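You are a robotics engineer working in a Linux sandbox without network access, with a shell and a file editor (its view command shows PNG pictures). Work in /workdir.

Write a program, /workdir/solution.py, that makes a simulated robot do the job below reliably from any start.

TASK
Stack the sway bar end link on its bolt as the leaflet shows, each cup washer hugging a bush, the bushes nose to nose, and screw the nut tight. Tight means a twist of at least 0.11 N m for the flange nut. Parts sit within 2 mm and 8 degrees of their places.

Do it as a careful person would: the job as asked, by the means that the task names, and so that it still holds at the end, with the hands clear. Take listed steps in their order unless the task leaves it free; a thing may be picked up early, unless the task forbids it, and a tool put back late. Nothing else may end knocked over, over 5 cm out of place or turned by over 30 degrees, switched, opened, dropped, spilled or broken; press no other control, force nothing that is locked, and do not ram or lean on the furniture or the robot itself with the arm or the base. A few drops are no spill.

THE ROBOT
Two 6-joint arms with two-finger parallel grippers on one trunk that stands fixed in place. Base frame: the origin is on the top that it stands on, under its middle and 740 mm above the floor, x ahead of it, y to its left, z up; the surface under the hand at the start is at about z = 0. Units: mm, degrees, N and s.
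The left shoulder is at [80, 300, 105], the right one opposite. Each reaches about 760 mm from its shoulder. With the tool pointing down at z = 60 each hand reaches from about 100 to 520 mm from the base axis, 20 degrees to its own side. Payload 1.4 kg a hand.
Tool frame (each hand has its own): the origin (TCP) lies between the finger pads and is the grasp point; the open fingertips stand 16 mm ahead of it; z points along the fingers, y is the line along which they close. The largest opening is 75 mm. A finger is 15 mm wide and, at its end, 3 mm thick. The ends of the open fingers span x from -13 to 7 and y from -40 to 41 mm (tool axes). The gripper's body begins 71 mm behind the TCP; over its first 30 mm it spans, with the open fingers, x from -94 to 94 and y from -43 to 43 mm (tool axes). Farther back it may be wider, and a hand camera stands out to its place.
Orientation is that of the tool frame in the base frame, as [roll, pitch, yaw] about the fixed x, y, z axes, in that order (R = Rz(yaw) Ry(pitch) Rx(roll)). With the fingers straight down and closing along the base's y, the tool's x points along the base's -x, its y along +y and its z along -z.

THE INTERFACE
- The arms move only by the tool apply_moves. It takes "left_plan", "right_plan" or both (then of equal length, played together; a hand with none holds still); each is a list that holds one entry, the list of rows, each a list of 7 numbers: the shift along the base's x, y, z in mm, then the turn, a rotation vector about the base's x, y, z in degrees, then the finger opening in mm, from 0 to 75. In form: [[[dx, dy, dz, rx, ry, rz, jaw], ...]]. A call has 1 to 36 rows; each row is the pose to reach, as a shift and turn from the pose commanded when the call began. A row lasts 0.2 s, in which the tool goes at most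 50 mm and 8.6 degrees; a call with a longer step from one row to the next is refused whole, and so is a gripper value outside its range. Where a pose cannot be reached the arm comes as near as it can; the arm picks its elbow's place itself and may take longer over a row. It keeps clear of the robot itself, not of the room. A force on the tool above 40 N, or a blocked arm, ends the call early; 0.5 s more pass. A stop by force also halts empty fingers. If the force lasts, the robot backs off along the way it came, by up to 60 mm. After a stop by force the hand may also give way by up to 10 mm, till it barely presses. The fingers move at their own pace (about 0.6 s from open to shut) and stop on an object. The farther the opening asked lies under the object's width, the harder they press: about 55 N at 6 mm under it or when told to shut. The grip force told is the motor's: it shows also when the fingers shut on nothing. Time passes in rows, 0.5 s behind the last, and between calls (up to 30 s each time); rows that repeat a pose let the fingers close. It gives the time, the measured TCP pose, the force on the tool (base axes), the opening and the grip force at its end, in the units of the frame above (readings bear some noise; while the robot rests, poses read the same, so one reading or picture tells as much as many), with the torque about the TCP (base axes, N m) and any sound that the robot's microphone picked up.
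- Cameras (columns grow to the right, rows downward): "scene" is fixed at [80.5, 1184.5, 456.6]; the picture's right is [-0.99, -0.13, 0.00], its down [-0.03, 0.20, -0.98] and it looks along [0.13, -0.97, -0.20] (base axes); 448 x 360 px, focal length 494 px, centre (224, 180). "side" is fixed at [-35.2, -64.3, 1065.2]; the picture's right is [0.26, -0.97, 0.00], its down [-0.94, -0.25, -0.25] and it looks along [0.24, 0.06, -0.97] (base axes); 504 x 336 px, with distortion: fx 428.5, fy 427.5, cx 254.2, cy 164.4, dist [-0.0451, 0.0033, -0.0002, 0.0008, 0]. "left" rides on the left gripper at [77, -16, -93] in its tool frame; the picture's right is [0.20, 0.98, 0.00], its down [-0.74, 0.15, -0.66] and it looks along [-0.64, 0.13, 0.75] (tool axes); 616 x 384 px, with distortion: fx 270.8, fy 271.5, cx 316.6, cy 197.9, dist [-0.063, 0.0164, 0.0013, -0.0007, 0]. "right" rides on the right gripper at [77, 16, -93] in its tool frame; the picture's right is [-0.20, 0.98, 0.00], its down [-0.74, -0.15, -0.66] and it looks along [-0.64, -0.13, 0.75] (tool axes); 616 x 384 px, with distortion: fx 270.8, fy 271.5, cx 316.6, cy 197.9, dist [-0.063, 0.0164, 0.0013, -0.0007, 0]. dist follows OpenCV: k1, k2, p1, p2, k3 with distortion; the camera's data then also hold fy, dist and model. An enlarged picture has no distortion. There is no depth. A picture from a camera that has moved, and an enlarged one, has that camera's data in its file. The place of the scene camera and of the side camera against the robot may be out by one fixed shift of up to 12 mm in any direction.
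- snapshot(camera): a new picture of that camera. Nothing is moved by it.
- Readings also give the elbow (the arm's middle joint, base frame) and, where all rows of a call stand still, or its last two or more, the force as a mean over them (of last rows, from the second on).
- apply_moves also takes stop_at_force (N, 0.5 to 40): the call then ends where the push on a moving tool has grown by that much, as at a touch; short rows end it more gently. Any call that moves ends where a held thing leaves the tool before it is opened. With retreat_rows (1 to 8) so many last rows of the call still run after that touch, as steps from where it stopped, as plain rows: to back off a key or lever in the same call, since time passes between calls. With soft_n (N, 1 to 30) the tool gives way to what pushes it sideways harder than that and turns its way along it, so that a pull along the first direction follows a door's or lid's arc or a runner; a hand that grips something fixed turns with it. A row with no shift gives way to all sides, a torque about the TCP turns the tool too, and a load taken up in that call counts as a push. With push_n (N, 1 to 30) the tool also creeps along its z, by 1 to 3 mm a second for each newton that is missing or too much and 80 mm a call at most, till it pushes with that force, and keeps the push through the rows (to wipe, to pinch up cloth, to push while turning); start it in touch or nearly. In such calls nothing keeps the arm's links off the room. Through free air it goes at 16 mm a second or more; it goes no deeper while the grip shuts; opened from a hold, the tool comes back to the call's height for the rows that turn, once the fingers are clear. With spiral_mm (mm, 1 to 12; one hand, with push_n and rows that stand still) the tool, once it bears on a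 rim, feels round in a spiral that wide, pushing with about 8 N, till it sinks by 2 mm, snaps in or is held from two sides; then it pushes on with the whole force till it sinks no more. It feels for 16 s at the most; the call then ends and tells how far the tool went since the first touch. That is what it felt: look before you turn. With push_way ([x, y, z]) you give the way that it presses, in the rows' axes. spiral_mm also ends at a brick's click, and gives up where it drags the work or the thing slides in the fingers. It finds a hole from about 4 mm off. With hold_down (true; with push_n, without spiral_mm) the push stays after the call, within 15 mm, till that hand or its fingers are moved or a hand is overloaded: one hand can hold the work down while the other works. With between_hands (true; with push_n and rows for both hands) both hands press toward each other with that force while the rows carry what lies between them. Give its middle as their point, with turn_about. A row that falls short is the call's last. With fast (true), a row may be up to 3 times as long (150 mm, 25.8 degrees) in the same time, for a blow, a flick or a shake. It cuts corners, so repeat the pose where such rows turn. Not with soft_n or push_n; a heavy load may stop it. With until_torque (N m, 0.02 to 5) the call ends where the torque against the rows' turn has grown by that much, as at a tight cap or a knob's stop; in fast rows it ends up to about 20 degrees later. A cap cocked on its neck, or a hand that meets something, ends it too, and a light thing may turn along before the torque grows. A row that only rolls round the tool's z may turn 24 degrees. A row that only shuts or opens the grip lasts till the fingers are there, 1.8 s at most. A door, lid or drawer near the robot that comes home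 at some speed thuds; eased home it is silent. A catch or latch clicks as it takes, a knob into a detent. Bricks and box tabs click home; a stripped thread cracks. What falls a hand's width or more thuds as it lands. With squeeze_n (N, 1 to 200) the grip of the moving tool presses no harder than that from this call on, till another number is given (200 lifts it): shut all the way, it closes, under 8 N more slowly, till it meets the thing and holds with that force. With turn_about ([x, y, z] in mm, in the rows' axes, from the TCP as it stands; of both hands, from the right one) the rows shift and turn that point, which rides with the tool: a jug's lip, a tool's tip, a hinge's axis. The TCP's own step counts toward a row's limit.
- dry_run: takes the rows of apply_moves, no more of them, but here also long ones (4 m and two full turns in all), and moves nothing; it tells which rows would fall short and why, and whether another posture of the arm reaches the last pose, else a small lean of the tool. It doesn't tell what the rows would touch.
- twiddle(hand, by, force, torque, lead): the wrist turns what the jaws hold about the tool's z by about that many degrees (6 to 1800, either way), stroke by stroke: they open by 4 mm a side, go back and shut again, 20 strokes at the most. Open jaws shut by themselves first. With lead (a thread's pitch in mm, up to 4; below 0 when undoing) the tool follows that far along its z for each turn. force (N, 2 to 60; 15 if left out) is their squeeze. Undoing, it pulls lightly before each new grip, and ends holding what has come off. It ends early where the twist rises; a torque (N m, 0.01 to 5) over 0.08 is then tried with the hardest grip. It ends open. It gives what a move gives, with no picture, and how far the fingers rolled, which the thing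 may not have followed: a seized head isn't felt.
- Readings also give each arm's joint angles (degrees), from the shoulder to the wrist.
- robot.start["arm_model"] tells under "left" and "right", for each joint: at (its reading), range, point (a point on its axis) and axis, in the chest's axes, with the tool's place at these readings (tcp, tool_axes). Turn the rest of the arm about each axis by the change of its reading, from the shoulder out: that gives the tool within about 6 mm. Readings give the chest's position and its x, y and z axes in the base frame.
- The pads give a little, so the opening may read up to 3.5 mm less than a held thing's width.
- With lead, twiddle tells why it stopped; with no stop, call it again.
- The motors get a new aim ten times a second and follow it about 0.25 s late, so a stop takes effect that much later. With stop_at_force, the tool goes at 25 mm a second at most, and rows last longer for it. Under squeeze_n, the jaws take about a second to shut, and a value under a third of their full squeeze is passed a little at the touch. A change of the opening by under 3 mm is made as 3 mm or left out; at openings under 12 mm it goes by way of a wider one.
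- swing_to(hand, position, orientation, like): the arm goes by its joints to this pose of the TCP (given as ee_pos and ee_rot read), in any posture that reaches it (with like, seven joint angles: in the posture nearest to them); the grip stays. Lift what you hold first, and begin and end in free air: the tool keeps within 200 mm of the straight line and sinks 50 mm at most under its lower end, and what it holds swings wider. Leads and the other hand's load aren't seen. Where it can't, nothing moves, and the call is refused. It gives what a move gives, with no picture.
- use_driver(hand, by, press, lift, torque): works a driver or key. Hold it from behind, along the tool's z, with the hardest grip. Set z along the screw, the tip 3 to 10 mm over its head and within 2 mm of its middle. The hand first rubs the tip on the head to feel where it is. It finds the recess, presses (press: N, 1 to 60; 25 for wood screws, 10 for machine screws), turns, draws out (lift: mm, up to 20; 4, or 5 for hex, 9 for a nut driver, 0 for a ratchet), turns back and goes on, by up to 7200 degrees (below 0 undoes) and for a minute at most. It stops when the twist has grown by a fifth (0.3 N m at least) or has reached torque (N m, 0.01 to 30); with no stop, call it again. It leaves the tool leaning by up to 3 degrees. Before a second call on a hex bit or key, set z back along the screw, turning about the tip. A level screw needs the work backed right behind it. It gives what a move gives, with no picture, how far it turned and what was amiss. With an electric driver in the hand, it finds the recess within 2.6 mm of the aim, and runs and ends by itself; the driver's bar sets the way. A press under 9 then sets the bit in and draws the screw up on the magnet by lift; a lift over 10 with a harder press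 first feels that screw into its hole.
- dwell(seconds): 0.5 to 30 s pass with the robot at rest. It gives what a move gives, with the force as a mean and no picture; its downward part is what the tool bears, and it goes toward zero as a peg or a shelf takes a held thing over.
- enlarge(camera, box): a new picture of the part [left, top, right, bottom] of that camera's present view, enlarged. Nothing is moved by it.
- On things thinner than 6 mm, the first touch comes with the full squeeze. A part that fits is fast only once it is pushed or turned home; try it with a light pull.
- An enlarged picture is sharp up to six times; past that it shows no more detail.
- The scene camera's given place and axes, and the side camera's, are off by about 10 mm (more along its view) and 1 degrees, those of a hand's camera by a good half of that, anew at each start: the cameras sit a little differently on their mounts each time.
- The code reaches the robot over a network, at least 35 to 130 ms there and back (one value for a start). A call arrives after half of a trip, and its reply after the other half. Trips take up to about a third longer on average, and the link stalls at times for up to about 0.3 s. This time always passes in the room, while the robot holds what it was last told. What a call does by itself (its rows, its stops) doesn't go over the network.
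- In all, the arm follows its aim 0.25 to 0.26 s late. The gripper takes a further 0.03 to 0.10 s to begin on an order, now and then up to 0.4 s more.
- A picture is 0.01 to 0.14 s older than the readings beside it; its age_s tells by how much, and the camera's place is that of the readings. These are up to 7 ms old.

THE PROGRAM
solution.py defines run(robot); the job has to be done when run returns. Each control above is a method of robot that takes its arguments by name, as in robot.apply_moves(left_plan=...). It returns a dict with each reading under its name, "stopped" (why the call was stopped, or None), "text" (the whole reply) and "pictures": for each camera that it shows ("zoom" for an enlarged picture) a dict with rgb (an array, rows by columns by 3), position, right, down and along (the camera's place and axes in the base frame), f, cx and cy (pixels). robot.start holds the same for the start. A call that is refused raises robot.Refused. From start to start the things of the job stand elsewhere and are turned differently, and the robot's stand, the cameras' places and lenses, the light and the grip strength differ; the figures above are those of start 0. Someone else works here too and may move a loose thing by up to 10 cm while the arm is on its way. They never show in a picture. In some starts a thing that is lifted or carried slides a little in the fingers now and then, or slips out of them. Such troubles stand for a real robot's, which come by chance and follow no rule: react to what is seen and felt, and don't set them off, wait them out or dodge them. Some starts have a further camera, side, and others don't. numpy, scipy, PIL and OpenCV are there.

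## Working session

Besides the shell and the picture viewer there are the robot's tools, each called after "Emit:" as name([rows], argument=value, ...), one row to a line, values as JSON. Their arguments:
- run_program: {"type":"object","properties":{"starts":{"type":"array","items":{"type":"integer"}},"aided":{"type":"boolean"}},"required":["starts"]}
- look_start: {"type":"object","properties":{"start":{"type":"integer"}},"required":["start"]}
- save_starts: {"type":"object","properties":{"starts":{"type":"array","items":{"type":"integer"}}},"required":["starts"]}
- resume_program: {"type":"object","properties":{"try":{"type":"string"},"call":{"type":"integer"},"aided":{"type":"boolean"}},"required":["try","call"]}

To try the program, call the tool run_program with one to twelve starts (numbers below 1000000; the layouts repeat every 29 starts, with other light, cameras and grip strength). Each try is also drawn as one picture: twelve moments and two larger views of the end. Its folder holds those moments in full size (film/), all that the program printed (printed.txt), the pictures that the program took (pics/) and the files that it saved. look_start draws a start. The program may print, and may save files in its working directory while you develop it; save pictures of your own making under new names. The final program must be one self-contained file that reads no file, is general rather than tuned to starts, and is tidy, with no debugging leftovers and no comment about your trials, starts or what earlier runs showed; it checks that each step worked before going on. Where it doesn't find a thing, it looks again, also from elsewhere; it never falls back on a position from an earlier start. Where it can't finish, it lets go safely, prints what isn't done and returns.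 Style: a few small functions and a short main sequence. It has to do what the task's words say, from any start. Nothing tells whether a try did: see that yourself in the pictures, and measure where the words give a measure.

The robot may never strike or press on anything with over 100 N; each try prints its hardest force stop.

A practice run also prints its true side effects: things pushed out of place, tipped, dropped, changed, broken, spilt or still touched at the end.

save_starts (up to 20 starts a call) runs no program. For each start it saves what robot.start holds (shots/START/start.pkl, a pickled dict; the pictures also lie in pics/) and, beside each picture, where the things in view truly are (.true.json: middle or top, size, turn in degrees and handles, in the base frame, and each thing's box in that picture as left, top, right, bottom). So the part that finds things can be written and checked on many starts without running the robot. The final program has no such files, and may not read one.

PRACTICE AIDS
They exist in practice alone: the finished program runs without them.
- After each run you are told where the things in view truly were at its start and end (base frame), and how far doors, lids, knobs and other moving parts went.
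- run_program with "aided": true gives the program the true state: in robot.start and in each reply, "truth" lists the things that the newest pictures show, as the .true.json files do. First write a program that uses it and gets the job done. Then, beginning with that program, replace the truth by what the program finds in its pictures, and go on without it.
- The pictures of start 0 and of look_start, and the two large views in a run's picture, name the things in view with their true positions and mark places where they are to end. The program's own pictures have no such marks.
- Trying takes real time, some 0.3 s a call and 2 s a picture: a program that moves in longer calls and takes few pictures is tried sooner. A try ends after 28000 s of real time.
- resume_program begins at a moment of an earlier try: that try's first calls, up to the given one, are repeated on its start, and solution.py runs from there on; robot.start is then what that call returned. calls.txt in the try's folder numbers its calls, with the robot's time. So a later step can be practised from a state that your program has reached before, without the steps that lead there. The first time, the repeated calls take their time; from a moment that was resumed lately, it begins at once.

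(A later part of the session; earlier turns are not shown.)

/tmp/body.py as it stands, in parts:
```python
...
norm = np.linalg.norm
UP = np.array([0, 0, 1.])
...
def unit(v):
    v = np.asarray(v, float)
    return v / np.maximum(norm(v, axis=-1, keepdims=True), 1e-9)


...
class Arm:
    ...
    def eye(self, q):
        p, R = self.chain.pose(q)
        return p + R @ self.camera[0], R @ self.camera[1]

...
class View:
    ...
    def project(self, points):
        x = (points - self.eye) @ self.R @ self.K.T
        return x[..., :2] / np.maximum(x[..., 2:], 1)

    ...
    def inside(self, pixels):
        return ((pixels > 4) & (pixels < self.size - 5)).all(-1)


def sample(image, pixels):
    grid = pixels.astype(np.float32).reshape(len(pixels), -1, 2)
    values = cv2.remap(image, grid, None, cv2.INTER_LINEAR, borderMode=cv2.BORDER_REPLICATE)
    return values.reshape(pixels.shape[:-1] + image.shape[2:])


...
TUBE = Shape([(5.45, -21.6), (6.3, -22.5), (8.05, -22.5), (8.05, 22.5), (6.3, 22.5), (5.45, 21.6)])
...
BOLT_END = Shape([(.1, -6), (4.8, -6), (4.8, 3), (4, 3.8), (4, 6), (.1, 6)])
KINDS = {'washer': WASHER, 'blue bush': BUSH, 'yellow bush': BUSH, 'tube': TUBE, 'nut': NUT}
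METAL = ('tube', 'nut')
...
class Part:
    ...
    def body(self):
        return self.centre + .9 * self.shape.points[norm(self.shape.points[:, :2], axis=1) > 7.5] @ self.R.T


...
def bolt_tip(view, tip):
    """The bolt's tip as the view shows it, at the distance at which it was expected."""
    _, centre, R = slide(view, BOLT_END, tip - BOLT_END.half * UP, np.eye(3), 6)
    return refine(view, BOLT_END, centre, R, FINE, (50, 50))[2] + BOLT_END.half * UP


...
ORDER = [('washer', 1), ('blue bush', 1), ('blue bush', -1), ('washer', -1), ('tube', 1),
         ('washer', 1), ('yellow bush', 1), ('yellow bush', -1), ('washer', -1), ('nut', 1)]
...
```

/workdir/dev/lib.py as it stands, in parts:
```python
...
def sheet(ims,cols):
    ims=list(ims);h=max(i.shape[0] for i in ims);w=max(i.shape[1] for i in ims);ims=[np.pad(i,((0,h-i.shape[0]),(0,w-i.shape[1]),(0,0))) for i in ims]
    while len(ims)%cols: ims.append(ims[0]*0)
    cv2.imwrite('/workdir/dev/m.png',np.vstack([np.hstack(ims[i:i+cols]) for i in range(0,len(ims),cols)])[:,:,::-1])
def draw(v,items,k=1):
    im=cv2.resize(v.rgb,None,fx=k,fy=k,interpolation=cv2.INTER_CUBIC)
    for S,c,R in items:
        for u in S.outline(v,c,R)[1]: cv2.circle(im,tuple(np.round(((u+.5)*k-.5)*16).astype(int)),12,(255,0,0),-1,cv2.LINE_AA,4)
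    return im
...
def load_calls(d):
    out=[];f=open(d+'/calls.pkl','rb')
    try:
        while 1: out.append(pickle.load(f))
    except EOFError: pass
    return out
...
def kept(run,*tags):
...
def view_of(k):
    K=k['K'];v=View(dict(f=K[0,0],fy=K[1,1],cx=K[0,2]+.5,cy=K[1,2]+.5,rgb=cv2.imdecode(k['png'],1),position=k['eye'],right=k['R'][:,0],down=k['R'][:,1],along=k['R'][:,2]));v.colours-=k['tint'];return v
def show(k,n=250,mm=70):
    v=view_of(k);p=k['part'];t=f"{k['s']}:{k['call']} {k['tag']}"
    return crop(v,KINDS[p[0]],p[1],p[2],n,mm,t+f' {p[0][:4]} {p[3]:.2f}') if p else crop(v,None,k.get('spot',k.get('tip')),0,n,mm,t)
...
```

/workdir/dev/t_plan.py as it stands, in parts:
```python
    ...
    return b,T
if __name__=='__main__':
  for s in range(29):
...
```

Emit:
run_program(starts=[31,29,32,36])

```text
start 31: the program ran to its end; ended at 1168 s after 601 calls; force stops 0; side effects: none; picture: runs/019_start31/film.png
truly, at the start (base frame, mm): cup washer middle [345.0, 230.0, 27.0], turned -123.0 degrees; blue link bush middle [224.0, -127.0, 10.0], turned -15.0 degrees; blue link bush middle [354.0, -334.0, 22.0], turned -66.0 degrees; cup washer middle [313.0, 179.0, 24.0], turned -123.0 degrees; spacer tube middle [367.0, -12.0, 23.0], turned -50.0 degrees; cup washer middle [360.0, 149.0, 27.0], turned -123.0 degrees; yellow link bush middle [434.0, -211.0, 10.0], turned 97.0 degrees; yellow link bush middle [405.0, -311.0, 22.0], turned -66.0 degrees; cup washer middle [392.0, 199.0, 24.0], turned -123.0 degrees; flange nut middle [265.0, -80.0, 11.0], turned 31.0 degrees; bush board middle [355.0, -268.0, 11.0], turned -66.0 degrees; washer board middle [336.0, 164.0, 15.0], turned -123.0 degrees; end link leaflet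 middle [594.0, 19.0, 133.0], turned -94.0 degrees
truly, at the end (base frame, mm): cup washer middle [305.0, -31.0, 135.0], turned -88.0 degrees; blue link bush middle [305.0, -30.0, 56.0], turned 67.0 degrees; blue link bush middle [305.0, -30.0, 75.0], turned -51.0 degrees; cup washer middle [305.0, -30.0, 84.0], turned -65.0 degrees; spacer tube middle [306.0, -30.0, 110.0], turned -102.0 degrees; cup washer middle [305.0, -30.0, 48.0], turned 152.0 degrees; yellow link bush middle [305.0, -30.0, 144.0], turned -32.0 degrees; yellow link bush middle [305.0, -30.0, 163.0], turned -26.0 degrees; cup washer middle [306.0, -30.0, 172.0], turned -158.0 degrees; flange nut middle [305.0, -30.0, 181.0], turned -97.0 degrees; washer board middle [336.0, 164.0, 15.0], turned -123.0 degrees; bush board middle [354.0, -267.0, 11.0], turned -66.0 degrees; end link leaflet middle [594.0, 19.0, 133.0], turned -94.0 degrees
The end link is stacked and its nut is tight.

start 29: the program ran to its end; ended at 769 s after 495 calls; force stops 0; side effects: none; picture: runs/019_start29/film.png
truly, at the start (base frame, mm): cup washer middle [306.0, 252.0, 27.0], turned -94.0 degrees; blue link bush middle [384.0, -118.0, 10.0], turned -152.0 degrees; blue link bush middle [224.0, -257.0, 22.0], turned -100.0 degrees; cup washer middle [302.0, 192.0, 24.0], turned -94.0 degrees; spacer tube middle [238.0, -70.0, 23.0], turned -84.0 degrees; cup washer middle [358.0, 188.0, 27.0], turned -94.0 degrees; yellow link bush middle [284.0, 48.0, 14.0], turned 17.0 degrees; yellow link bush middle [280.0, -267.0, 22.0], turned -100.0 degrees; cup washer middle [362.0, 248.0, 24.0], turned -94.0 degrees; flange nut middle [241.0, 60.0, 6.0], turned -175.0 degrees; washer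 board middle [330.0, 190.0, 15.0], turned -94.0 degrees; bush board middle [263.0, -203.0, 11.0], turned -100.0 degrees; end link leaflet middle [580.0, -142.0, 133.0], turned -88.0 degrees
truly, at the end (base frame, mm): cup washer middle [306.0, 252.0, 27.0], turned -94.0 degrees; blue link bush middle [305.0, -30.0, 57.0], turned -152.0 degrees; blue link bush middle [305.0, -30.0, 76.0], turned 14.0 degrees; cup washer middle [305.0, -30.0, 85.0], turned 163.0 degrees; spacer tube middle [430.0, -9.0, 8.0], turned 94.0 degrees; cup washer middle [305.0, -30.0, 48.0], turned -176.0 degrees; yellow link bush middle [284.0, 48.0, 14.0], turned 17.0 degrees; yellow link bush middle [279.0, -268.0, 22.0], turned -100.0 degrees; cup washer middle [362.0, 248.0, 24.0], turned -94.0 degrees; flange nut middle [241.0, 60.0, 6.0], turned -175.0 degrees; bush board middle [262.0, -204.0, 11.0], turned -100.0 degrees; washer board middle [330.0, 190.0, 15.0], turned -94.0 degrees; end link leaflet middle [580.0, -142.0, 133.0], turned -88.0 degrees
Step 5: the tube is not seen on the stack.
Step 5: the fingers did not get hold of the tube.
Step 5: the fingers did not get hold of the tube.
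Step 5: the left arm could not get where it was to go.
Step 5: the left arm could not get where it was to go.
Not done, as the tube could not be fitted. Still to fit: tube, washer, yellow bush, yellow bush, washer, nut

start 32: the program ran to its end; ended at 2369 s after 1482 calls; force stops 0; side effects: none; picture: runs/019_start32/film.png
truly, at the start (base frame, mm): cup washer middle [200.0, 139.0, 27.0], turned -114.0 degrees; blue link bush middle [393.0, -49.0, 10.0], turned -165.0 degrees; blue link bush middle [287.0, -267.0, 22.0], turned -77.0 degrees; cup washer middle [175.0, 84.0, 24.0], turned -114.0 degrees; spacer tube middle [373.0, 5.0, 23.0], turned -18.0 degrees; cup washer middle [226.0, 61.0, 27.0], turned -114.0 degrees; yellow link bush middle [327.0, -381.0, 10.0], turned -126.0 degrees; yellow link bush middle [341.0, -254.0, 22.0], turned -77.0 degrees; cup washer middle [251.0, 116.0, 24.0], turned -114.0 degrees; flange nut middle [375.0, 349.0, 6.0], turned -11.0 degrees; bush board middle [301.0, -202.0, 11.0], turned -77.0 degrees; end link leaflet middle [571.0, -64.0, 133.0], turned -87.0 degrees; washer board middle [201.0, 72.0, 15.0], turned -114.0 degrees
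truly, at the end (base frame, mm): cup washer middle [365.0, 225.0, 3.0], turned 131.0 degrees; blue link bush middle [305.0, -30.0, 57.0], turned -155.0 degrees; blue link bush middle [305.0, -30.0, 76.0], turned -91.0 degrees; cup washer middle [305.0, -30.0, 85.0], turned -134.0 degrees; spacer tube middle [444.0, -11.0, 8.0], turned -104.0 degrees; cup washer middle [305.0, -30.0, 48.0], turned -91.0 degrees; yellow link bush middle [327.0, -381.0, 10.0], turned -126.0 degrees; yellow link bush middle [340.0, -255.0, 22.0], turned -78.0 degrees; cup washer middle [250.0, 115.0, 24.0], turned -114.0 degrees; flange nut middle [375.0, 349.0, 6.0], turned -11.0 degrees; bush board middle [300.0, -202.0, 11.0], turned -78.0 degrees; washer board middle [200.0, 72.0, 15.0], turned -114.0 degrees; end link leaflet middle [572.0, -65.0, 133.0], turned -87.0 degrees
Step 5: the tube is not seen on the stack.
Step 5: no tube lies where a hand can take it.
Step 5: the tube is not where it was.
Step 6: the washer did not go onto the bolt.
Step 6: the washer did not go onto the bolt.
Step 6: the washer did not go onto the bolt.
Step 6: the washer did not go onto the bolt.
Step 6: the washer did not go onto the bolt.
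Not done, as the washer could not be fitted. Still to fit: washer, yellow bush, yellow bush, washer, nut

start 36: the program crashed; ended at 617 s after 396 calls; force stops 0; side effects: none; picture: runs/019_start36/film.png
truly, at the start (base frame, mm): cup washer middle [297.0, 260.0, 27.0], turned -90.0 degrees; blue link bush middle [329.0, -418.0, 10.0], turned -93.0 degrees; blue link bush middle [371.0, -334.0, 22.0], turned -84.0 degrees; cup washer middle [297.0, 200.0, 24.0], turned -90.0 degrees; spacer tube middle [336.0, 48.0, 8.0], turned 1.0 degrees; cup washer middle [353.0, 200.0, 27.0], turned -90.0 degrees; yellow link bush middle [470.0, -278.0, 10.0], turned 160.0 degrees; yellow link bush middle [427.0, -328.0, 22.0], turned -84.0 degrees; cup washer middle [353.0, 260.0, 24.0], turned -90.0 degrees; flange nut middle [162.0, 247.0, 6.0], turned 34.0 degrees; bush board middle [392.0, -271.0, 11.0], turned -84.0 degrees; washer board middle [325.0, 200.0, 15.0], turned -90.0 degrees; end link leaflet middle [520.0, 64.0, 133.0], turned -84.0 degrees
truly, at the end (base frame, mm): cup washer middle [305.0, -31.0, 48.0], turned 168.0 degrees; blue link bush middle [305.0, -30.0, 57.0], turned -17.0 degrees; blue link bush middle [305.0, -30.0, 76.0], turned -75.0 degrees; cup washer middle [297.0, 200.0, 24.0], turned -90.0 degrees; spacer tube middle [336.0, 48.0, 8.0], turned 1.0 degrees; cup washer middle [353.0, 200.0, 27.0], turned -90.0 degrees; yellow link bush middle [470.0, -278.0, 10.0], turned 160.0 degrees; yellow link bush middle [425.0, -328.0, 22.0], turned -84.0 degrees; cup washer middle [305.0, -30.0, 85.0], turned 180.0 degrees; flange nut middle [162.0, 247.0, 6.0], turned 34.0 degrees; bush board middle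 [391.0, -271.0, 11.0], turned -84.0 degrees; end link leaflet middle [520.0, 64.0, 133.0], turned -84.0 degrees; washer board middle [325.0, 200.0, 15.0], turned -90.0 degrees
Step 2: the blue bush slipped in the fingers.
Traceback (most recent call last):
  File "solution.py", line 1460, in run
    persist(bench, kind, way)
    ~~~~~~~^^^^^^^^^^^^^^^^^^
  File "solution.py", line 1445, in persist
    return screw_down(bench, start_nut(bench)) if kind == 'nut' else stack(bench, kind, way)
                                                                     ~~~~~^^^^^^^^^^^^^^^^^^
  File "solution.py", line 1292, in stack
    grasp = fetch(bench, kind, way)
  File "solution.py", line 1182, in fetch
    pick(bench, first_grasp)
    ~~~~^^^^^^^^^^^^^^^^^^^^
  File "solution.py", line 1123, in pick
    grip_part(bench, grasp)
    ~~~~~~~~~^^^^^^^^^^^^^^
  File "solution.py", line 1109, in grip_part
    arm.settle(*grasp.pose(22))
    ~~~~~~~~~~^^^^^^^^^^^^^^^^^
  File "solution.py", line 268, in settle
    if self.play(np.vstack([q + shake, [q] * 2])):
       ~~~~~~~~~^^^^^^^^^^^^^^^^^^^^^^^^^^^^^^^^^
  File "solution.py", line 216, in play
    self.read(self.robot.apply_moves(**rows, **options))
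              ~~~~~~~~~~~~~~~~~~~~~~^^^^^^^^^^^^^^^^^^^
  File "solution.py", line 1391, in call
    r = getattr(s.robot, name)(**kw)
Refused: row 1 steps farther than a row can; nothing moved
```

```bash
cd /workdir; for s in 29 32; do echo == $s; awk '/checkpoint 4/{f=1} f{print} /TROUBLE/{if(f)exit}' runs/019_start$s/log.txt | grep -v "travel\|stand by\|look" | cut -c1-220; done; cd dev; cat > t.py <<'E'
from lib import *
ims=[]
for run in ('019_start29','019_start32'):
    K=[k for k in kept(run,'before','held','beside','seat') if k['part'][0]=='tube'][:8]
    ims+=[show(k,235,90) for k in K]+[np.zeros((9,9,3),np.uint8)]*(8-len(K))
sheet(ims,8)
E
python t.py
```

```text
== 29
[202 33] checkpoint 4 202
[205 34] plan tube 1 True right -0.74 [235.05 -67.73  20.19] [ 45.53  -2.89 128.8   35.14  66.91 -46.87] 30.0 48.56 30.0 [ 4.5   0.   15.66]
[209 34] before tube [233.73 -67.86  21.29] [0.   0.02 1.  ] 0.8
[211 34] made up [0.94 0.58 0.54] [0.0, -0.4, 1.0]
[212 34] gripped 14.8 55.4 [0.65 0.74 0.21] [-0.3, 0.3, 2.8]
[219 34] held tube [302.39 -31.06 237.98] [ 0.   -0.01  1.  ] 0.83
[223 34] held tube [303.53 -29.97 215.43] [0.01 0.02 1.  ] 0.68
[223 35] beside tube [302.51 -30.8  215.61] [0.01 0.02 1.  ] 0.73
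[223 35] align [ 2.26 -0.18] 1.1 [ 2.78  0.43  2.86 -1.05  1.26 -0.58] [-0.38 -2.26  5.7 ] [-0.41 -0.17  4.94] 5.84 [ 0.43 -1.12 -2.84]
[225 35] aligned [ 0.65  0.47 -0.11]
[226 35] entered [ 0.11 -0.06  9.64] [0.5, 0.7, 4.6]
[227 35] wiggled 2.5 [ 5.27  4.83 10.32] [-0.2, -1.0, -0.1]
[228 35] wiggled 5 [6.32 1.63 2.24] [0.8, -1.2, -2.4]
[229 35] carried [9.06 9.1  8.49] [1.7, 2.8, 1.9] [-0.01, 0.0, 0.01]
[235 35] seat tube [303.85 -33.02 106.18] [0.01 0.01 1.  ] 0.19
[235 35] seat [ 1.2  -0.54 -5.42] 0.7
[238 35] seat tube [301.79 -32.19 107.15] [-0.01  0.01  1.  ] 0.26
[238 35] seat [-1.51 -2.29 -2.64] 0.97
[241 36] seat tube [304.05 -33.19 106.97] [0.02 0.03 1.  ] 0.19
[241 36] seat [ 1.61 -1.   -4.87] 0.77
[241 36] TROUBLE the tube is not seen on the stack
== 32
[227 35] checkpoint 4 227
[230 37] plan tube -1 True left -0.22 [365.95  10.08  19.36] [ 42.03  15.8  110.36  19.56  85.2   -5.04] 30.0 -53.22 35.0 [ 5.24 -0.   15.19]
[235 37] before tube [367.34   6.98  18.17] [-0.03  0.02 -1.  ] 0.77
[238 37] made up [ 0.52  0.44 -0.42] [-0.1, 1.4, -0.2]
[239 37] gripped 14.8 56.7 [ 1.36 -0.94  0.16] [-0.3, 1.2, 1.0]
[244 38] held tube [300.07 -26.37 237.8 ] [-0.01 -0.01 -1.  ] 0.76
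[248 38] held tube [301.76 -27.65 215.92] [-0.02  0.02 -1.  ] 0.71
[248 38] beside tube [301.21 -26.66 218.32] [-0.02  0.02 -1.  ] 0.46
[248 38] align [4.83 4.23] 1.64 [ 3.46  0.87  2.76 -1.31 -2.27  1.13] [-1.44  0.68  6.71] [-2.2  -2.58  5.43] 5.92 [ 0.04 -0.73 -2.5 ]
[251 38] held tube [305.16 -23.86 215.21] [-0.    0.01 -1.  ] 0.75
[251 38] beside tube [304.56 -22.83 217.61] [-0.    0.01 -1.  ] 0.47
[251 38] align [2.8  2.71] 0.44 [ 2.3   1.68  0.61 -1.77 -2.97 -1.91] [0.94 2.7  9.02] [-0.23 -1.3   4.71] 5.23 [-1.03 -0.88 -2.78]
[254 38] held tube [307.63 -20.2  217.15] [-0. -0. -1.] 0.76
[254 38] beside tube [306.83 -19.13 219.25] [-0. -0. -1.] 0.42
[254 38] align [2.38 1.93] 0.11 [ 2.95  1.42  1.23 -2.23 -3.41 -2.83] [ 1.83  4.15 11.58] [ 0.4  -0.33  6.65] 7.18 [-0.23  0.74 -0.81]
[257 38] held tube [310.62 -17.25 218.18] [-0.01  0.   -1.  ] 0.74
[257 38] beside tube [309.84 -16.34 219.73] [-0.01  0.   -1.  ] 0.33
[257 38] align [1.27 1.82] 0.34 [ 3.76  0.77  2.49 -2.57 -3.73 -3.75] [ 3.23  4.67 12.98] [1.43 0.03 7.68] 8.09 [0.69 0.98 0.23]
[258 38] aligned [-0.06  0.95  0.16]
[259 38] entered [ 0.9  -0.05 -1.4 ] [1.4, -1.0, 0.6]
[260 38] carried [3.44 1.49 2.19] [1.6, -0.8, 1.0] [0.05, -0.01, 0.01]
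[266 39] seat tube [307.24 -18.07 108.5 ] [ 0.01 -0.05  1.  ] 0.24
[266 39] seat [-1.19 -1.39 -1.79] 0.91
[269 39] seat tube [305.96 -20.53 112.91] [0.01 0.   1.  ] 0.15
[269 39] seat [-3.51 -2.81  3.33] 1.0
[272 39] seat tube [309.63 -16.96 109.77] [ 0.01 -0.    1.  ] 0.13
[272 39] seat [0.54 0.31 0.12] 0.88
[272 39] TROUBLE the tube is not seen on the stack
```

```bash
cd /workdir/dev; cat > t.py <<'E'
from lib import *
ims=[]
for run,calls in (('019_start29',[223]),('019_start32',[248,257])):
    tips={k['call']:k['tip'] for k in kept(run,'beside')}
    for k in kept(run,'held','beside'):
        if k['call'] in calls:
            v=view_of(k);tip=tips[k['call']];t=bolt_tip(v,tip);p=k['part']
            im=draw(v,[(TUBE,p[1],p[2]),(BOLT_END,t-6*UP,np.eye(3))]);cv2.putText(im,f"{k['s']} {k['call']} {k['tag']}",(2,14),0,.5,(0,255,0));ims.append(im)
print(ims[0].shape)
sheet(ims,2)
E
python t.py
```

```text
(385, 616, 3)
```

View /workdir/dev/m.png

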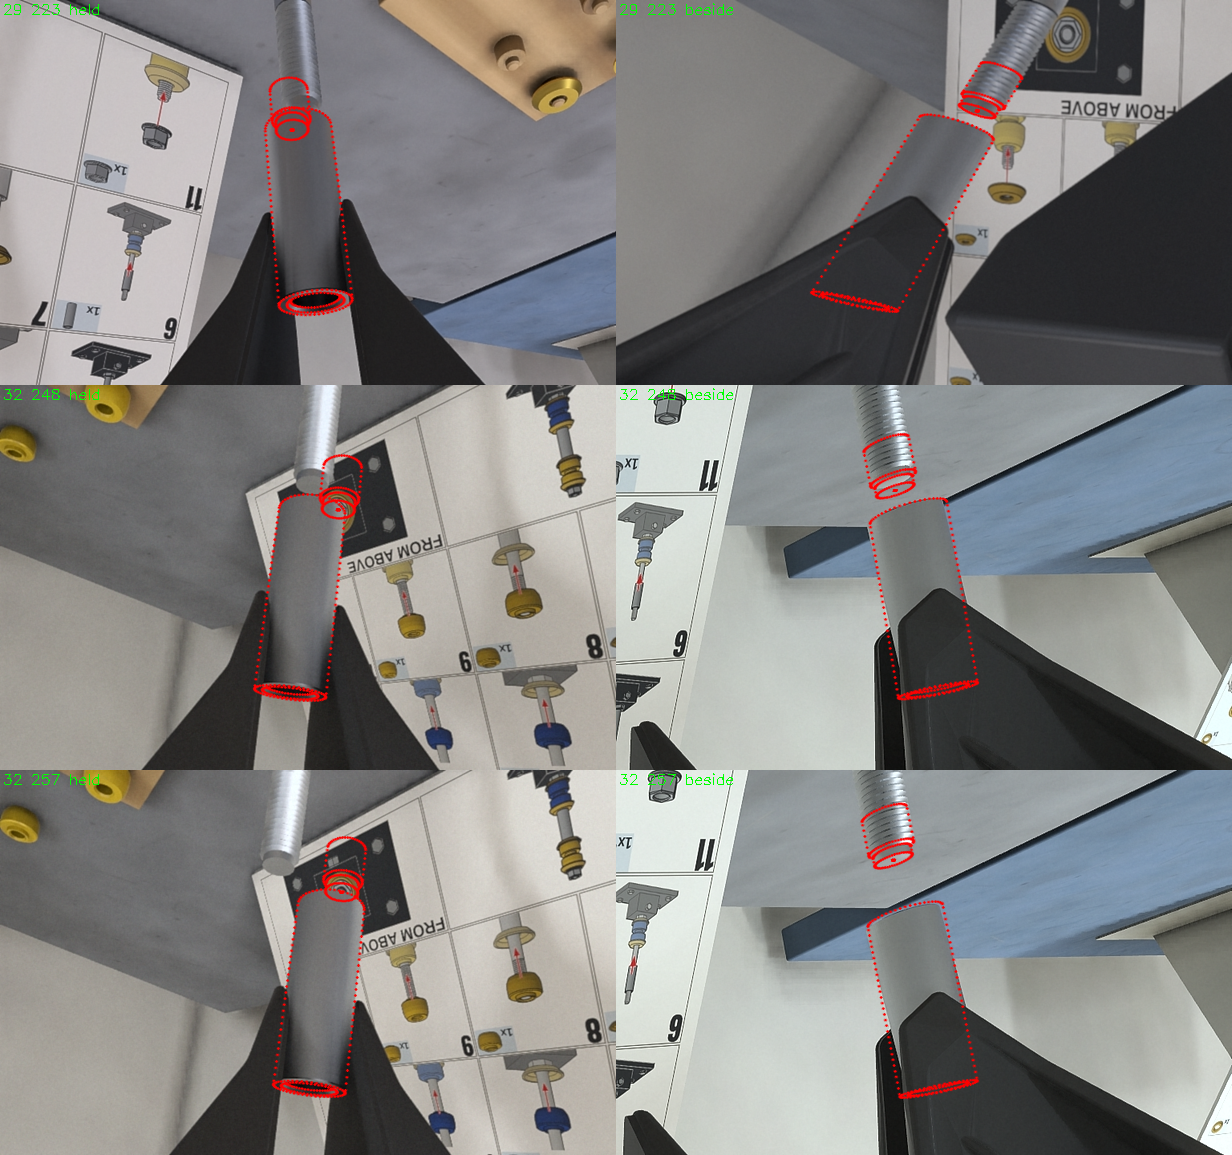

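```bash
cd /workdir/dev; cat > t_sh.py <<'E'
from lib import *
def data():
    out=[]
    for run in sorted(glob.glob('/workdir/runs/01[69]_*')):
        run=os.path.basename(run);K=kept(run,'held','beside','seat')
        tips={k['call']:k['tip'] for k in K if k['tag']=='beside'}
        if not tips: continue
        good=np.median([t for c,t in tips.items()][:6],0)
        top=44.;n=0
        for k in K:
            if k['tag']=='seat' and k['part'][3]>.38 and n<9:
                lo,hi=np.sort(KINDS[ORDER[n][0]].seats*ORDER[n][1]);top+=hi-lo;n+=1
            elif k['call'] in tips and k['tag']!='seat' and not(out and out[-1][0]['call']==k['call'] and out[-1][0]['tag']==k['tag']): out.append((k,good,top))
    return out
def shank(view, tip, top):
    across = unit(np.cross(tip - view.eye, UP))
    u, z = np.arange(-12, 12.01, .1), np.arange(max(top + 1.5 - tip[2], -36), -3, .25)
    pixels = view.project(tip + u[:, None, None] * across + z[:, None] * UP)
    strip = sample(view.colours, pixels)[:, view.inside(pixels).all(0)]
    du, dz = [norm(ndimage.gaussian_filter(strip, (1, 3.5, 0), order), axis=2) / step for order, step in (((1, 0, 0), .1), ((0, 1, 0), .25))]
    e = np.median(np.maximum(0, du - 2 * dz), 1)
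    e = e / (e + .05)
    o = np.abs(np.arange(-60, 61)) / 10
    stamp = np.exp(-.5 * ((o - 4.75) / .3) ** 2) + .25 * (o < 4.75) - .4 * (o > 5.3)
    score = np.correlate(e, stamp, 'valid')
    i = (score - .03 * u[60:-60] ** 2).argmax()
    return u[60 + i], strip, e, score[i]
if __name__=='__main__':
    ims=[];res=[]
    for k,tip,top in data():
        v=view_of(k);o,strip,e,sc=shank(v,tip,top)
        old=(bolt_tip(v,tip)-tip)@unit(np.cross(tip-v.eye,UP))
        im=np.clip(128+(strip[...,0].T-strip[...,0].mean())*220,0,255).astype(np.uint8);im=cv2.resize(im,(241,110))
        im=np.dstack([np.vstack([im,np.zeros((50,241),np.uint8)])]*3).copy()
        for i,x in enumerate(e): im[int(159-x*49),i]=(0,255,0)
        for d in (-5,5): im[::2,int(np.clip(round((o+d+12)*10),0,240))]=(255,0,0)
        cv2.putText(im,f"{k['s']}:{k['call']} {k['tag'][0]} {o:.1f} old {old:.1f} sc{sc:.0f}",(2,12),0,.4,(255,255,0))
        ims.append(im);res.append((o,old,sc))
    res=np.array(res);d=np.abs(res[:,0]-res[:,1]);print(len(d),np.percentile(d,[50,75,90]),np.percentile(res[:,2],[0,5,50]),np.percentile(np.abs(res[:,0]),[50,90,100]))
    sheet([ims[i] for i in np.argsort(-d)[:40]],8)
E
python t_sh.py
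```

```text
162 [0.1  0.19 0.35] [15.27 18.35 24.34] [0.5 1.4 2.6]
```

View /workdir/dev/m.png

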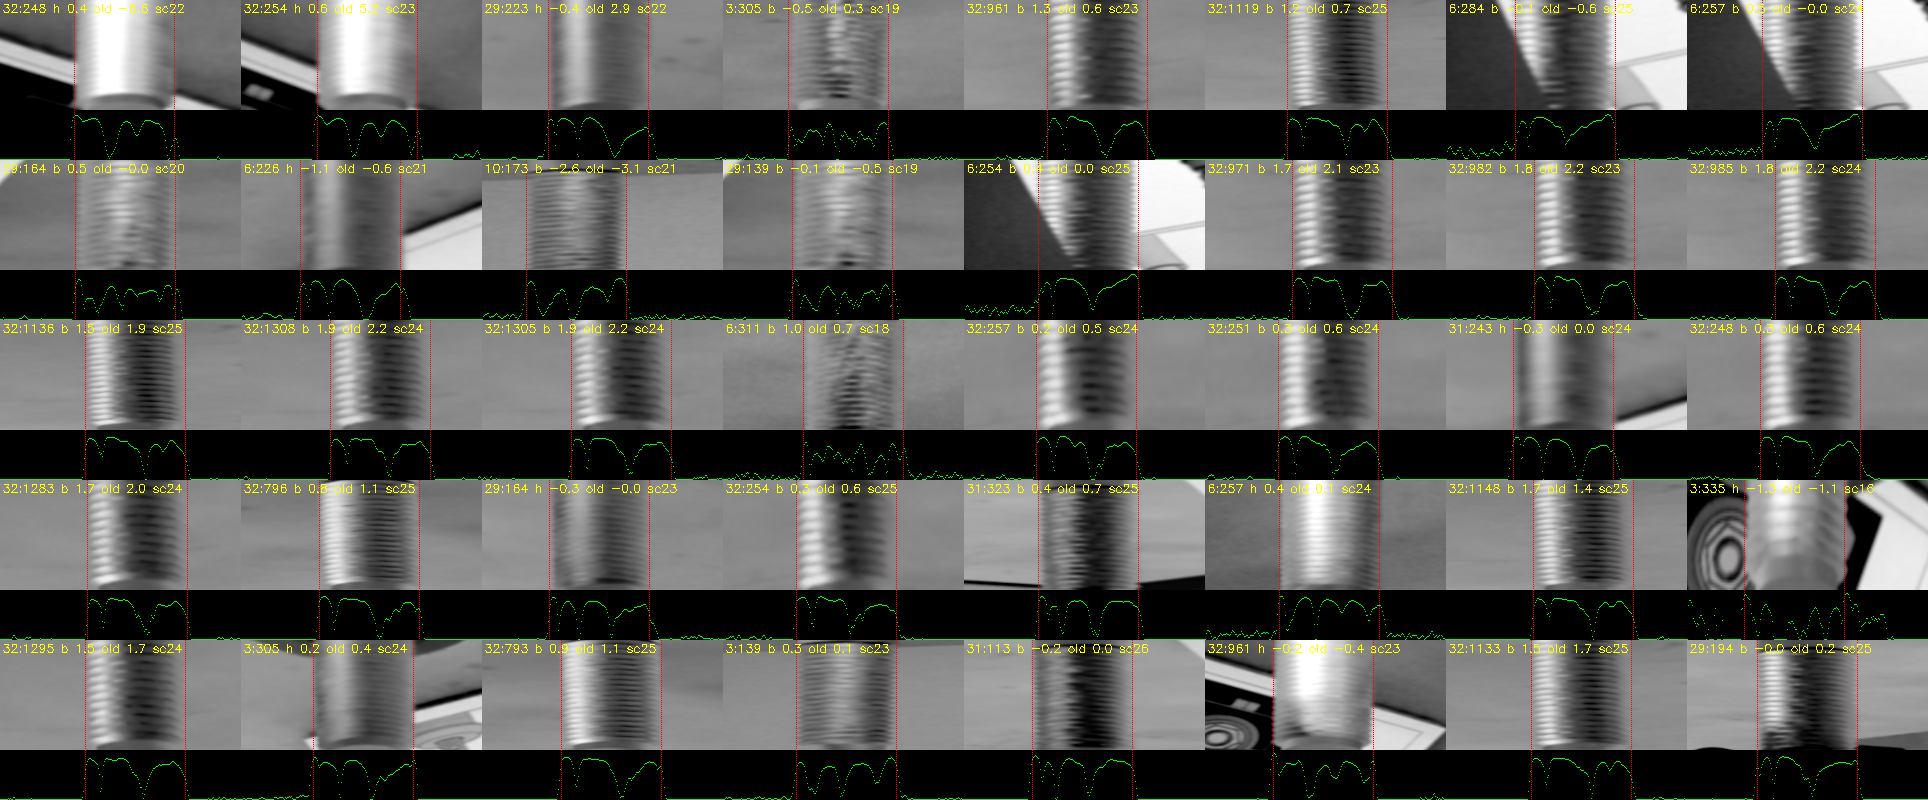

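```bash
cd /workdir; echo 29; awk '/TROUBLE/{f=1} f' runs/019_start29/log.txt | grep "plan\|before\|made\|gripped\|TROUBLE\|stopped\|out of\|find tube" | cut -c1-260 | head -30; echo 32;  awk '/TROUBLE/{f=1} f' runs/019_start32/log.txt | grep "plan\|before\|made\|gripped\|TROUBLE\|stopped\|out of\|find tube\|seat\|entered\|wigg\|align \|put down" | cut -c1-200 | head -48; echo 36; grep -B12 -A3 TROUBLE runs/019_start36/log.txt | cut -c1-200; tail -6 runs/019_start36/log.txt | cut -c1-200
```

```text
29
[241 36] TROUBLE the tube is not seen on the stack
[336 46] find tube [288.66 -80.47  13.9 ] [-1.    0.03 -0.04] 0.46
[345 50] find tube [427.31  -7.84   5.12] [-1.   -0.08 -0.  ] 0.7
[348 52] plan tube -1 True right 2.41 [288.66 -80.47  13.9 ] [22.97 38.1  91.26 67.39 54.98 13.34] 30.0 48.34 60.0 [ 8.16  0.   17.5 ]
[352 52] before tube [290.45 -79.3   15.4 ] [-1.  0. -0.] 0.43
[354 52] made up [ 0.24 -0.5  -0.11] [2.1, -0.8, -0.7]
[355 52] gripped 0.0 37.3 [-1.06 -1.97  0.86] [0.8, -1.0, 0.2]
[357 52] stopped right None [18.74 41.8  73.93 86.98 56.36  6.12] [18.22 42.47 71.86 88.85 56.7   5.62]
[358 52] TROUBLE the fingers did not get hold of the tube
[450 65] find tube [288.89 -81.75  14.59] [-1.   -0.01  0.02] 0.52
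[461 69] find tube [427.23  -8.42   5.18] [-1.   -0.07 -0.  ] 0.64
[464 71] plan tube 1 True left 1.75 [288.89 -81.75  14.59] [  77.46   31.18   99.49   40.1   122.12 -103.68] 30.0 -53.41 55.0 [ 7.69  0.   18.24]
[471 72] before tube [288.33 -74.25  15.05] [-1.   -0.01 -0.04] 0.6
[473 72] made up [-0.41  0.14  1.12] [-0.5, -0.2, 0.2]
[474 72] gripped 9.9 55.2 [-0.25  2.87  0.19] [-1.1, 0.0, 3.2]
[477 72] TROUBLE the fingers did not get hold of the tube
[482 73] out of reach [array([ 83.64,  24.49,  96.88,  52.68, 126.25, -96.89]), array([ 74.95,  13.91,  92.18,  59.45, 107.68, -38.49]), array([51.01, -5.08, 93.12, 72.35, 87.64,  3.05]), array([ 30., -15.,  85.,  75.,  80.,  90.])]
[483 73] out of reach [array([ 83.64,  24.49,  96.88,  52.68, 126.25, -96.89]), array([ 63.67,  10.85,  86.33,  58.03, 119.34, -62.1 ]), array([ 30., -15.,  85.,  75.,  80.,  90.])]
[484 73] out of reach [array([ 83.64,  24.49,  96.88,  52.68, 126.25, -96.89]), array([ 60.3 , -18.  ,  74.8 ,  57.08,  71.06, -17.08]), array([ 30., -15.,  85.,  75.,  80.,  90.])]
[485 74] out of reach [array([ 83.64,  24.49,  96.88,  52.68, 126.25, -96.89]), array([ 74.98,  14.92,  86.53,  54.18, 111.6 , -45.71]), array([ 75.44,  -5.05,  92.33,  43.47, 102.61, -37.78]), array([ 30., -15.,  85.,  75.,  80.,  90.])]
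[485 74] TROUBLE the left arm could not get where it was to go
[490 76] out of reach [array([ 83.64,  24.49,  96.88,  52.68, 126.25, -96.89]), array([53.21, 22.49, 53.9 , 54.63, 91.57, 11.67]), array([ 30., -15.,  85.,  75.,  80.,  90.])]
[491 76] out of reach [array([ 83.64,  24.49,  96.88,  52.68, 126.25, -96.89]), array([ 78.82,  19.43,  96.76,  55.56, 120.9 , -78.28]), array([ 68.41, -15.52,  99.65,  62.78,  73.38,  -1.67]), array([ 30., -15.,  85.,  75.,  80.,  90.])]
[492 77] out of reach [array([ 83.64,  24.49,  96.88,  52.68, 126.25, -96.89]), array([ 74.17,   9.7 ,  96.27,  59.9 , 108.34, -55.25]), array([ 30., -15.,  85.,  75.,  80.,  90.])]
[493 78] out of reach [array([ 83.64,  24.49,  96.88,  52.68, 126.25, -96.89]), array([ 73.9 ,   8.37,  89.87,  58.6 , 109.08, -52.81]), array([ 63.51,  -3.45,  78.58,  50.41, 121.5 , -36.22]), array([ 30., -15.,  85.,  75.,  80.,  90.])]
[493 78] TROUBLE the left arm could not get where it was to go
32
[272 39] TROUBLE the tube is not seen on the stack
[393 55] find tube [435.27  -6.64   5.02] [-0.97  0.24  0.03] 0.51
[396 56] find tube [435.56  -5.77   5.05] [-0.97  0.25  0.04] 0.63
[435 65] seat tube [310.92 -18.87 113.62] [ 0.03 -0.03  1.  ] 0.12
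[435 65] seat [0.85 0.41 5.24] 0.97
[438 65] seat tube [311.65 -16.99 111.86] [ 0.02 -0.01  1.  ] 0.36
[438 65] seat [2.52 0.52 2.2 ] 1.0
[441 66] seat tube [311.65 -20.23 114.3 ] [0.01 0.   1.  ] 0.15
[441 66] seat [0.35 0.24 7.9 ] 0.96
[441 67] TROUBLE no tube lies where a hand can take it
[557 81] find tube [285.23 -81.49  13.66] [-1.    0.03 -0.02] 0.53
[565 83] find tube [436.77 -12.11   5.25] [ 0.97 -0.25  0.  ] 0.58
[596 90] find tube [ 307.24 -111.51   25.48] [0.98 0.01 0.2 ] 0.52
[599 91] seat tube [310.82 -19.52 114.28] [ 0.02 -0.01  1.  ] 0.18
[599 91] seat [-0.57 -1.19  5.99] 1.0
[602 91] seat tube [308.52 -18.51 111.35] [-0.01  0.01  1.  ] 0.21
[602 91] seat [-0.8  -1.11  1.71] 0.94
[605 91] seat tube [310.32 -20.21 112.97] [ 0. -0.  1.] 0.21
[605 91] seat [-0.99 -1.62  5.35] 0.98
[608 94] plan tube 1 True right 2.0 [ 307.24 -111.51   25.48] [18.2  31.49 93.24 65.67 55.9  -1.46] 30.0 49.15 60.0 [ 8.16  0.   17.5 ]
[613 94] before tube [ 301.63 -105.98   24.04] [ 0.98  0.22 -0.03] 0.2
[613 94] TROUBLE the tube is not where it was
[732 108] find tube [435.27  -8.01   4.97] [-0.97  0.24  0.03] 0.55
[761 114] find tube [304.92 -89.33  15.42] [ 0.96 -0.15  0.24] 0.53
[771 116] seat tube [308.3  -18.17 108.68] [ 0.02 -0.    1.  ] 0.42
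[771 116] seat [-0.47 -1.09 -1.13] 0.98
[774 118] plan washer 1 True left -0.45 [191.68 141.56  27.92] [ 62.06 -13.77 136.31  53.61 116.67  81.61] 47.3 -51.57 30.0 [ 0.85  0.   10.34]
[778 118] before washer [191.56 138.65  27.17] [ 0.01 -0.    1.  ] 0.81
[783 118] made up [ 0.01  0.67 -1.49] [-0.6, 1.3, -0.3]
[784 118] gripped 32.7 56.4 [ 0.14  0.36 -1.34] [0.9, 0.9, 0.2]
[793 118] align [-3.97 -0.38] 0.19 [-2.45 -0.23 -2.04  0.29  0.13 -3.56] [ 3.1  -0.99 13.34] [1.55 0.12 9.21] 8.43 [ 0.76 -1.48  1.19]
[796 118] align [-2.38  1.16] 0.16 [-1.78  0.17 -2.56 -0.31 -0.13 -2.93] [ 2.22 -1.4  11.06] [-0.03 -0.48  7.64] 6.58 [ 1.74 -1.04 -1.19]
[802 118] entered [-0.09 -0.69  6.25] [0.8, -1.5, 3.2]
[803 118] wiggled 2.5 [ 1.99 -2.77  6.51] [-0.9, -1.0, 2.6]
[804 119] wiggled 5 [ 1.13 -2.42  6.17] [1.3, -1.5, 3.0]
[810 119] align [-1.45  0.26] 0.16 [-2.28  0.92 -3.64 -0.13 -0.31 -2.56] [ 1.5  -0.18 10.15] [-0.64  0.49  6.87] 5.91 [-1.07 -0.14 -1.12]
[813 119] entered [ 1.04 -1.55  6.5 ] [0.9, -1.4, 3.0]
[814 119] wiggled 2.5 [ 3.53 -4.27  6.84] [-0.1, -1.3, 1.5]
[815 119] wiggled 5 [ 3.03 -2.06  6.5 ] [1.3, -2.0, 2.9]
[821 119] align [-1.91  1.22] 0.17 [-1.53  0.84 -2.69 -0.73 -1.23 -4.06] [ 2.74  0.08 12.92] [ 0.21 -0.23  8.27] 7.38 [-0.01 -0.52  0.27]
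[826 119] entered [ 1.67 -1.73  6.39] [1.1, -0.7, 2.4]
[827 119] wiggled 2.5 [ 3.16 -2.22  6.62] [0.3, -0.2, 1.3]
[828 119] wiggled 5 [ 2.29 -2.38  6.81] [0.1, -2.4, 2.9]
[829 119] TROUBLE the washer did not go onto the bolt
[829 119] put down [350. 230.   0.] 110.88
[944 130] plan washer 1 True left 0.85 [350.37 226.92   2.77] [  6.05   0.24 130.54  29.19  64.86 -49.09] 47.3 -52.08 30.0 [ 0.85  0.   14.84]
[948 130] before washer [350.75 229.03   0.92] [ 0.01 -0.    1.  ] 0.8
[951 130] made up [-0.7   0.4  -0.01] [1.9, 0.5, 0.9]
36
[120 25] seat washer [310.85 -32.05  46.9 ] [-0.01 -0.02  1.  ] 0.51
[120 25] seat [-0.66  0.14 -0.16] 0.88
[120 25] checkpoint 1 120
[120 26] stand by [ 43.04 -14.72  90.39  76.37  88.24 -13.67] 0.86
[121 26] travel left [ 43.04 -14.72  90.39  76.37  88.24 -13.67] 0
[123 26] plan blue bush 1 True right -0.76 [ 332.1  -422.09   12.54] [-33.02   2.2  127.25  40.85  62.87 -77.3 ] 42.0 48.94 30.0 [-0.    0.    9.87]
[125 26] travel right [-37.12  -1.04 121.92  51.62  62.41 -81.93] 1
[128 26] before blue bush [ 333.51 -422.78   11.75] [-0.    0.01  1.  ] 0.8
[131 26] made up [-0.48 -0.31 -1.33] [-0.9, -1.2, 3.2]
[132 26] gripped 27.2 50.2 [-0.81 -0.05 -1.34] [-1.4, -1.4, 3.7]
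[134 26] travel right [49.35  4.66 76.75 66.77 90.15 -3.73] 1
[135 26] stopped right stopped in row 15 (right hand): the held thing left the tool; the commanded pose is now the measured one [ 35.79   1.29  81.45  61.83  91.15 -15.56] [ 36.12   1.45  81.18  62.13
[135 26] TROUBLE the blue bush slipped in the fingers
[135 26] checkpoint trouble135 135
[138 26] travel right [  5. -25.  95.  80.  90.   0.] 0
[140 26] travel left [ 30. -15.  85.  75.  80.  90.] 0
[386 70] checkpoint 4 386
[386 71] stand by [ 60.47 -36.47  93.87  83.47 122.22   1.03] 1.17
[387 71] travel right [ 60.47 -36.47  93.87  83.47 122.22   1.03] 0
[389 72] plan tube 1 True left 3.0 [299.6  -80.23  13.68] [  75.29   39.37   87.41   58.34  126.97 -107.19] 30.0 -51.41 55.0 [ 7.69  0.   18.24]
[391 72] travel left [  78.35   37.38   82.75   67.05  126.95 -103.5 ] 2
[395 72] before tube [298.75 -77.06  14.73] [-1.    0.02 -0.09] 0.46
```

```bash
cd /workdir/dev; cat > t.py <<'E'
from lib import *
C=load_calls('/workdir/runs/019_start29')
for i in (356,481,482): print(C[i][0],C[i][2]['text'][:700] if C[i][0]=='dry_run' else [l for l in C[i][2]['text'].split('\n') if not l.startswith(('left_','right_','chest'))],'\n')
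ims=[]
for k in kept('01[69]_*','find','before'):
    if k['part'] and k['part'][0] in METAL:
        v=view_of(k);p=Part(*k['part']);c=sample(v.colours,v.project(p.body()))[:,0]
        im=show(k,190,75);cv2.putText(im,f"{np.median(c):.2f} {np.percentile(c,85):.2f}",(2,180),0,.5,(255,255,0));ims.append(im)
sheet(ims[:50],10)
E
python t.py
```

```text
apply_moves ['clock: 588.3', 'right hand out of reach, approached as far as the arm can: row 9 (row 9: joint 4 at its end (1 is at the shoulder); short by 7.0 mm and 0.0 degrees)', "right joints allow a turn about the tool's z of: [110.0, -10.0]"] 

dry_run left hand would fall short: row 29, 30, 31, 32, 33, 34, 35, 36 (row 29: joint 4 at its end (1 is at the shoulder); short by 10.0 mm and 280.0 degrees; another posture of the arm reaches the last pose) 

dry_run left hand would fall short: row 20, 21, 22, 23, 24 (row 20: joint 6 at its end (1 is at the shoulder); short by 6.0 mm and 177.0 degrees; another posture of the arm reaches the last pose) 
```

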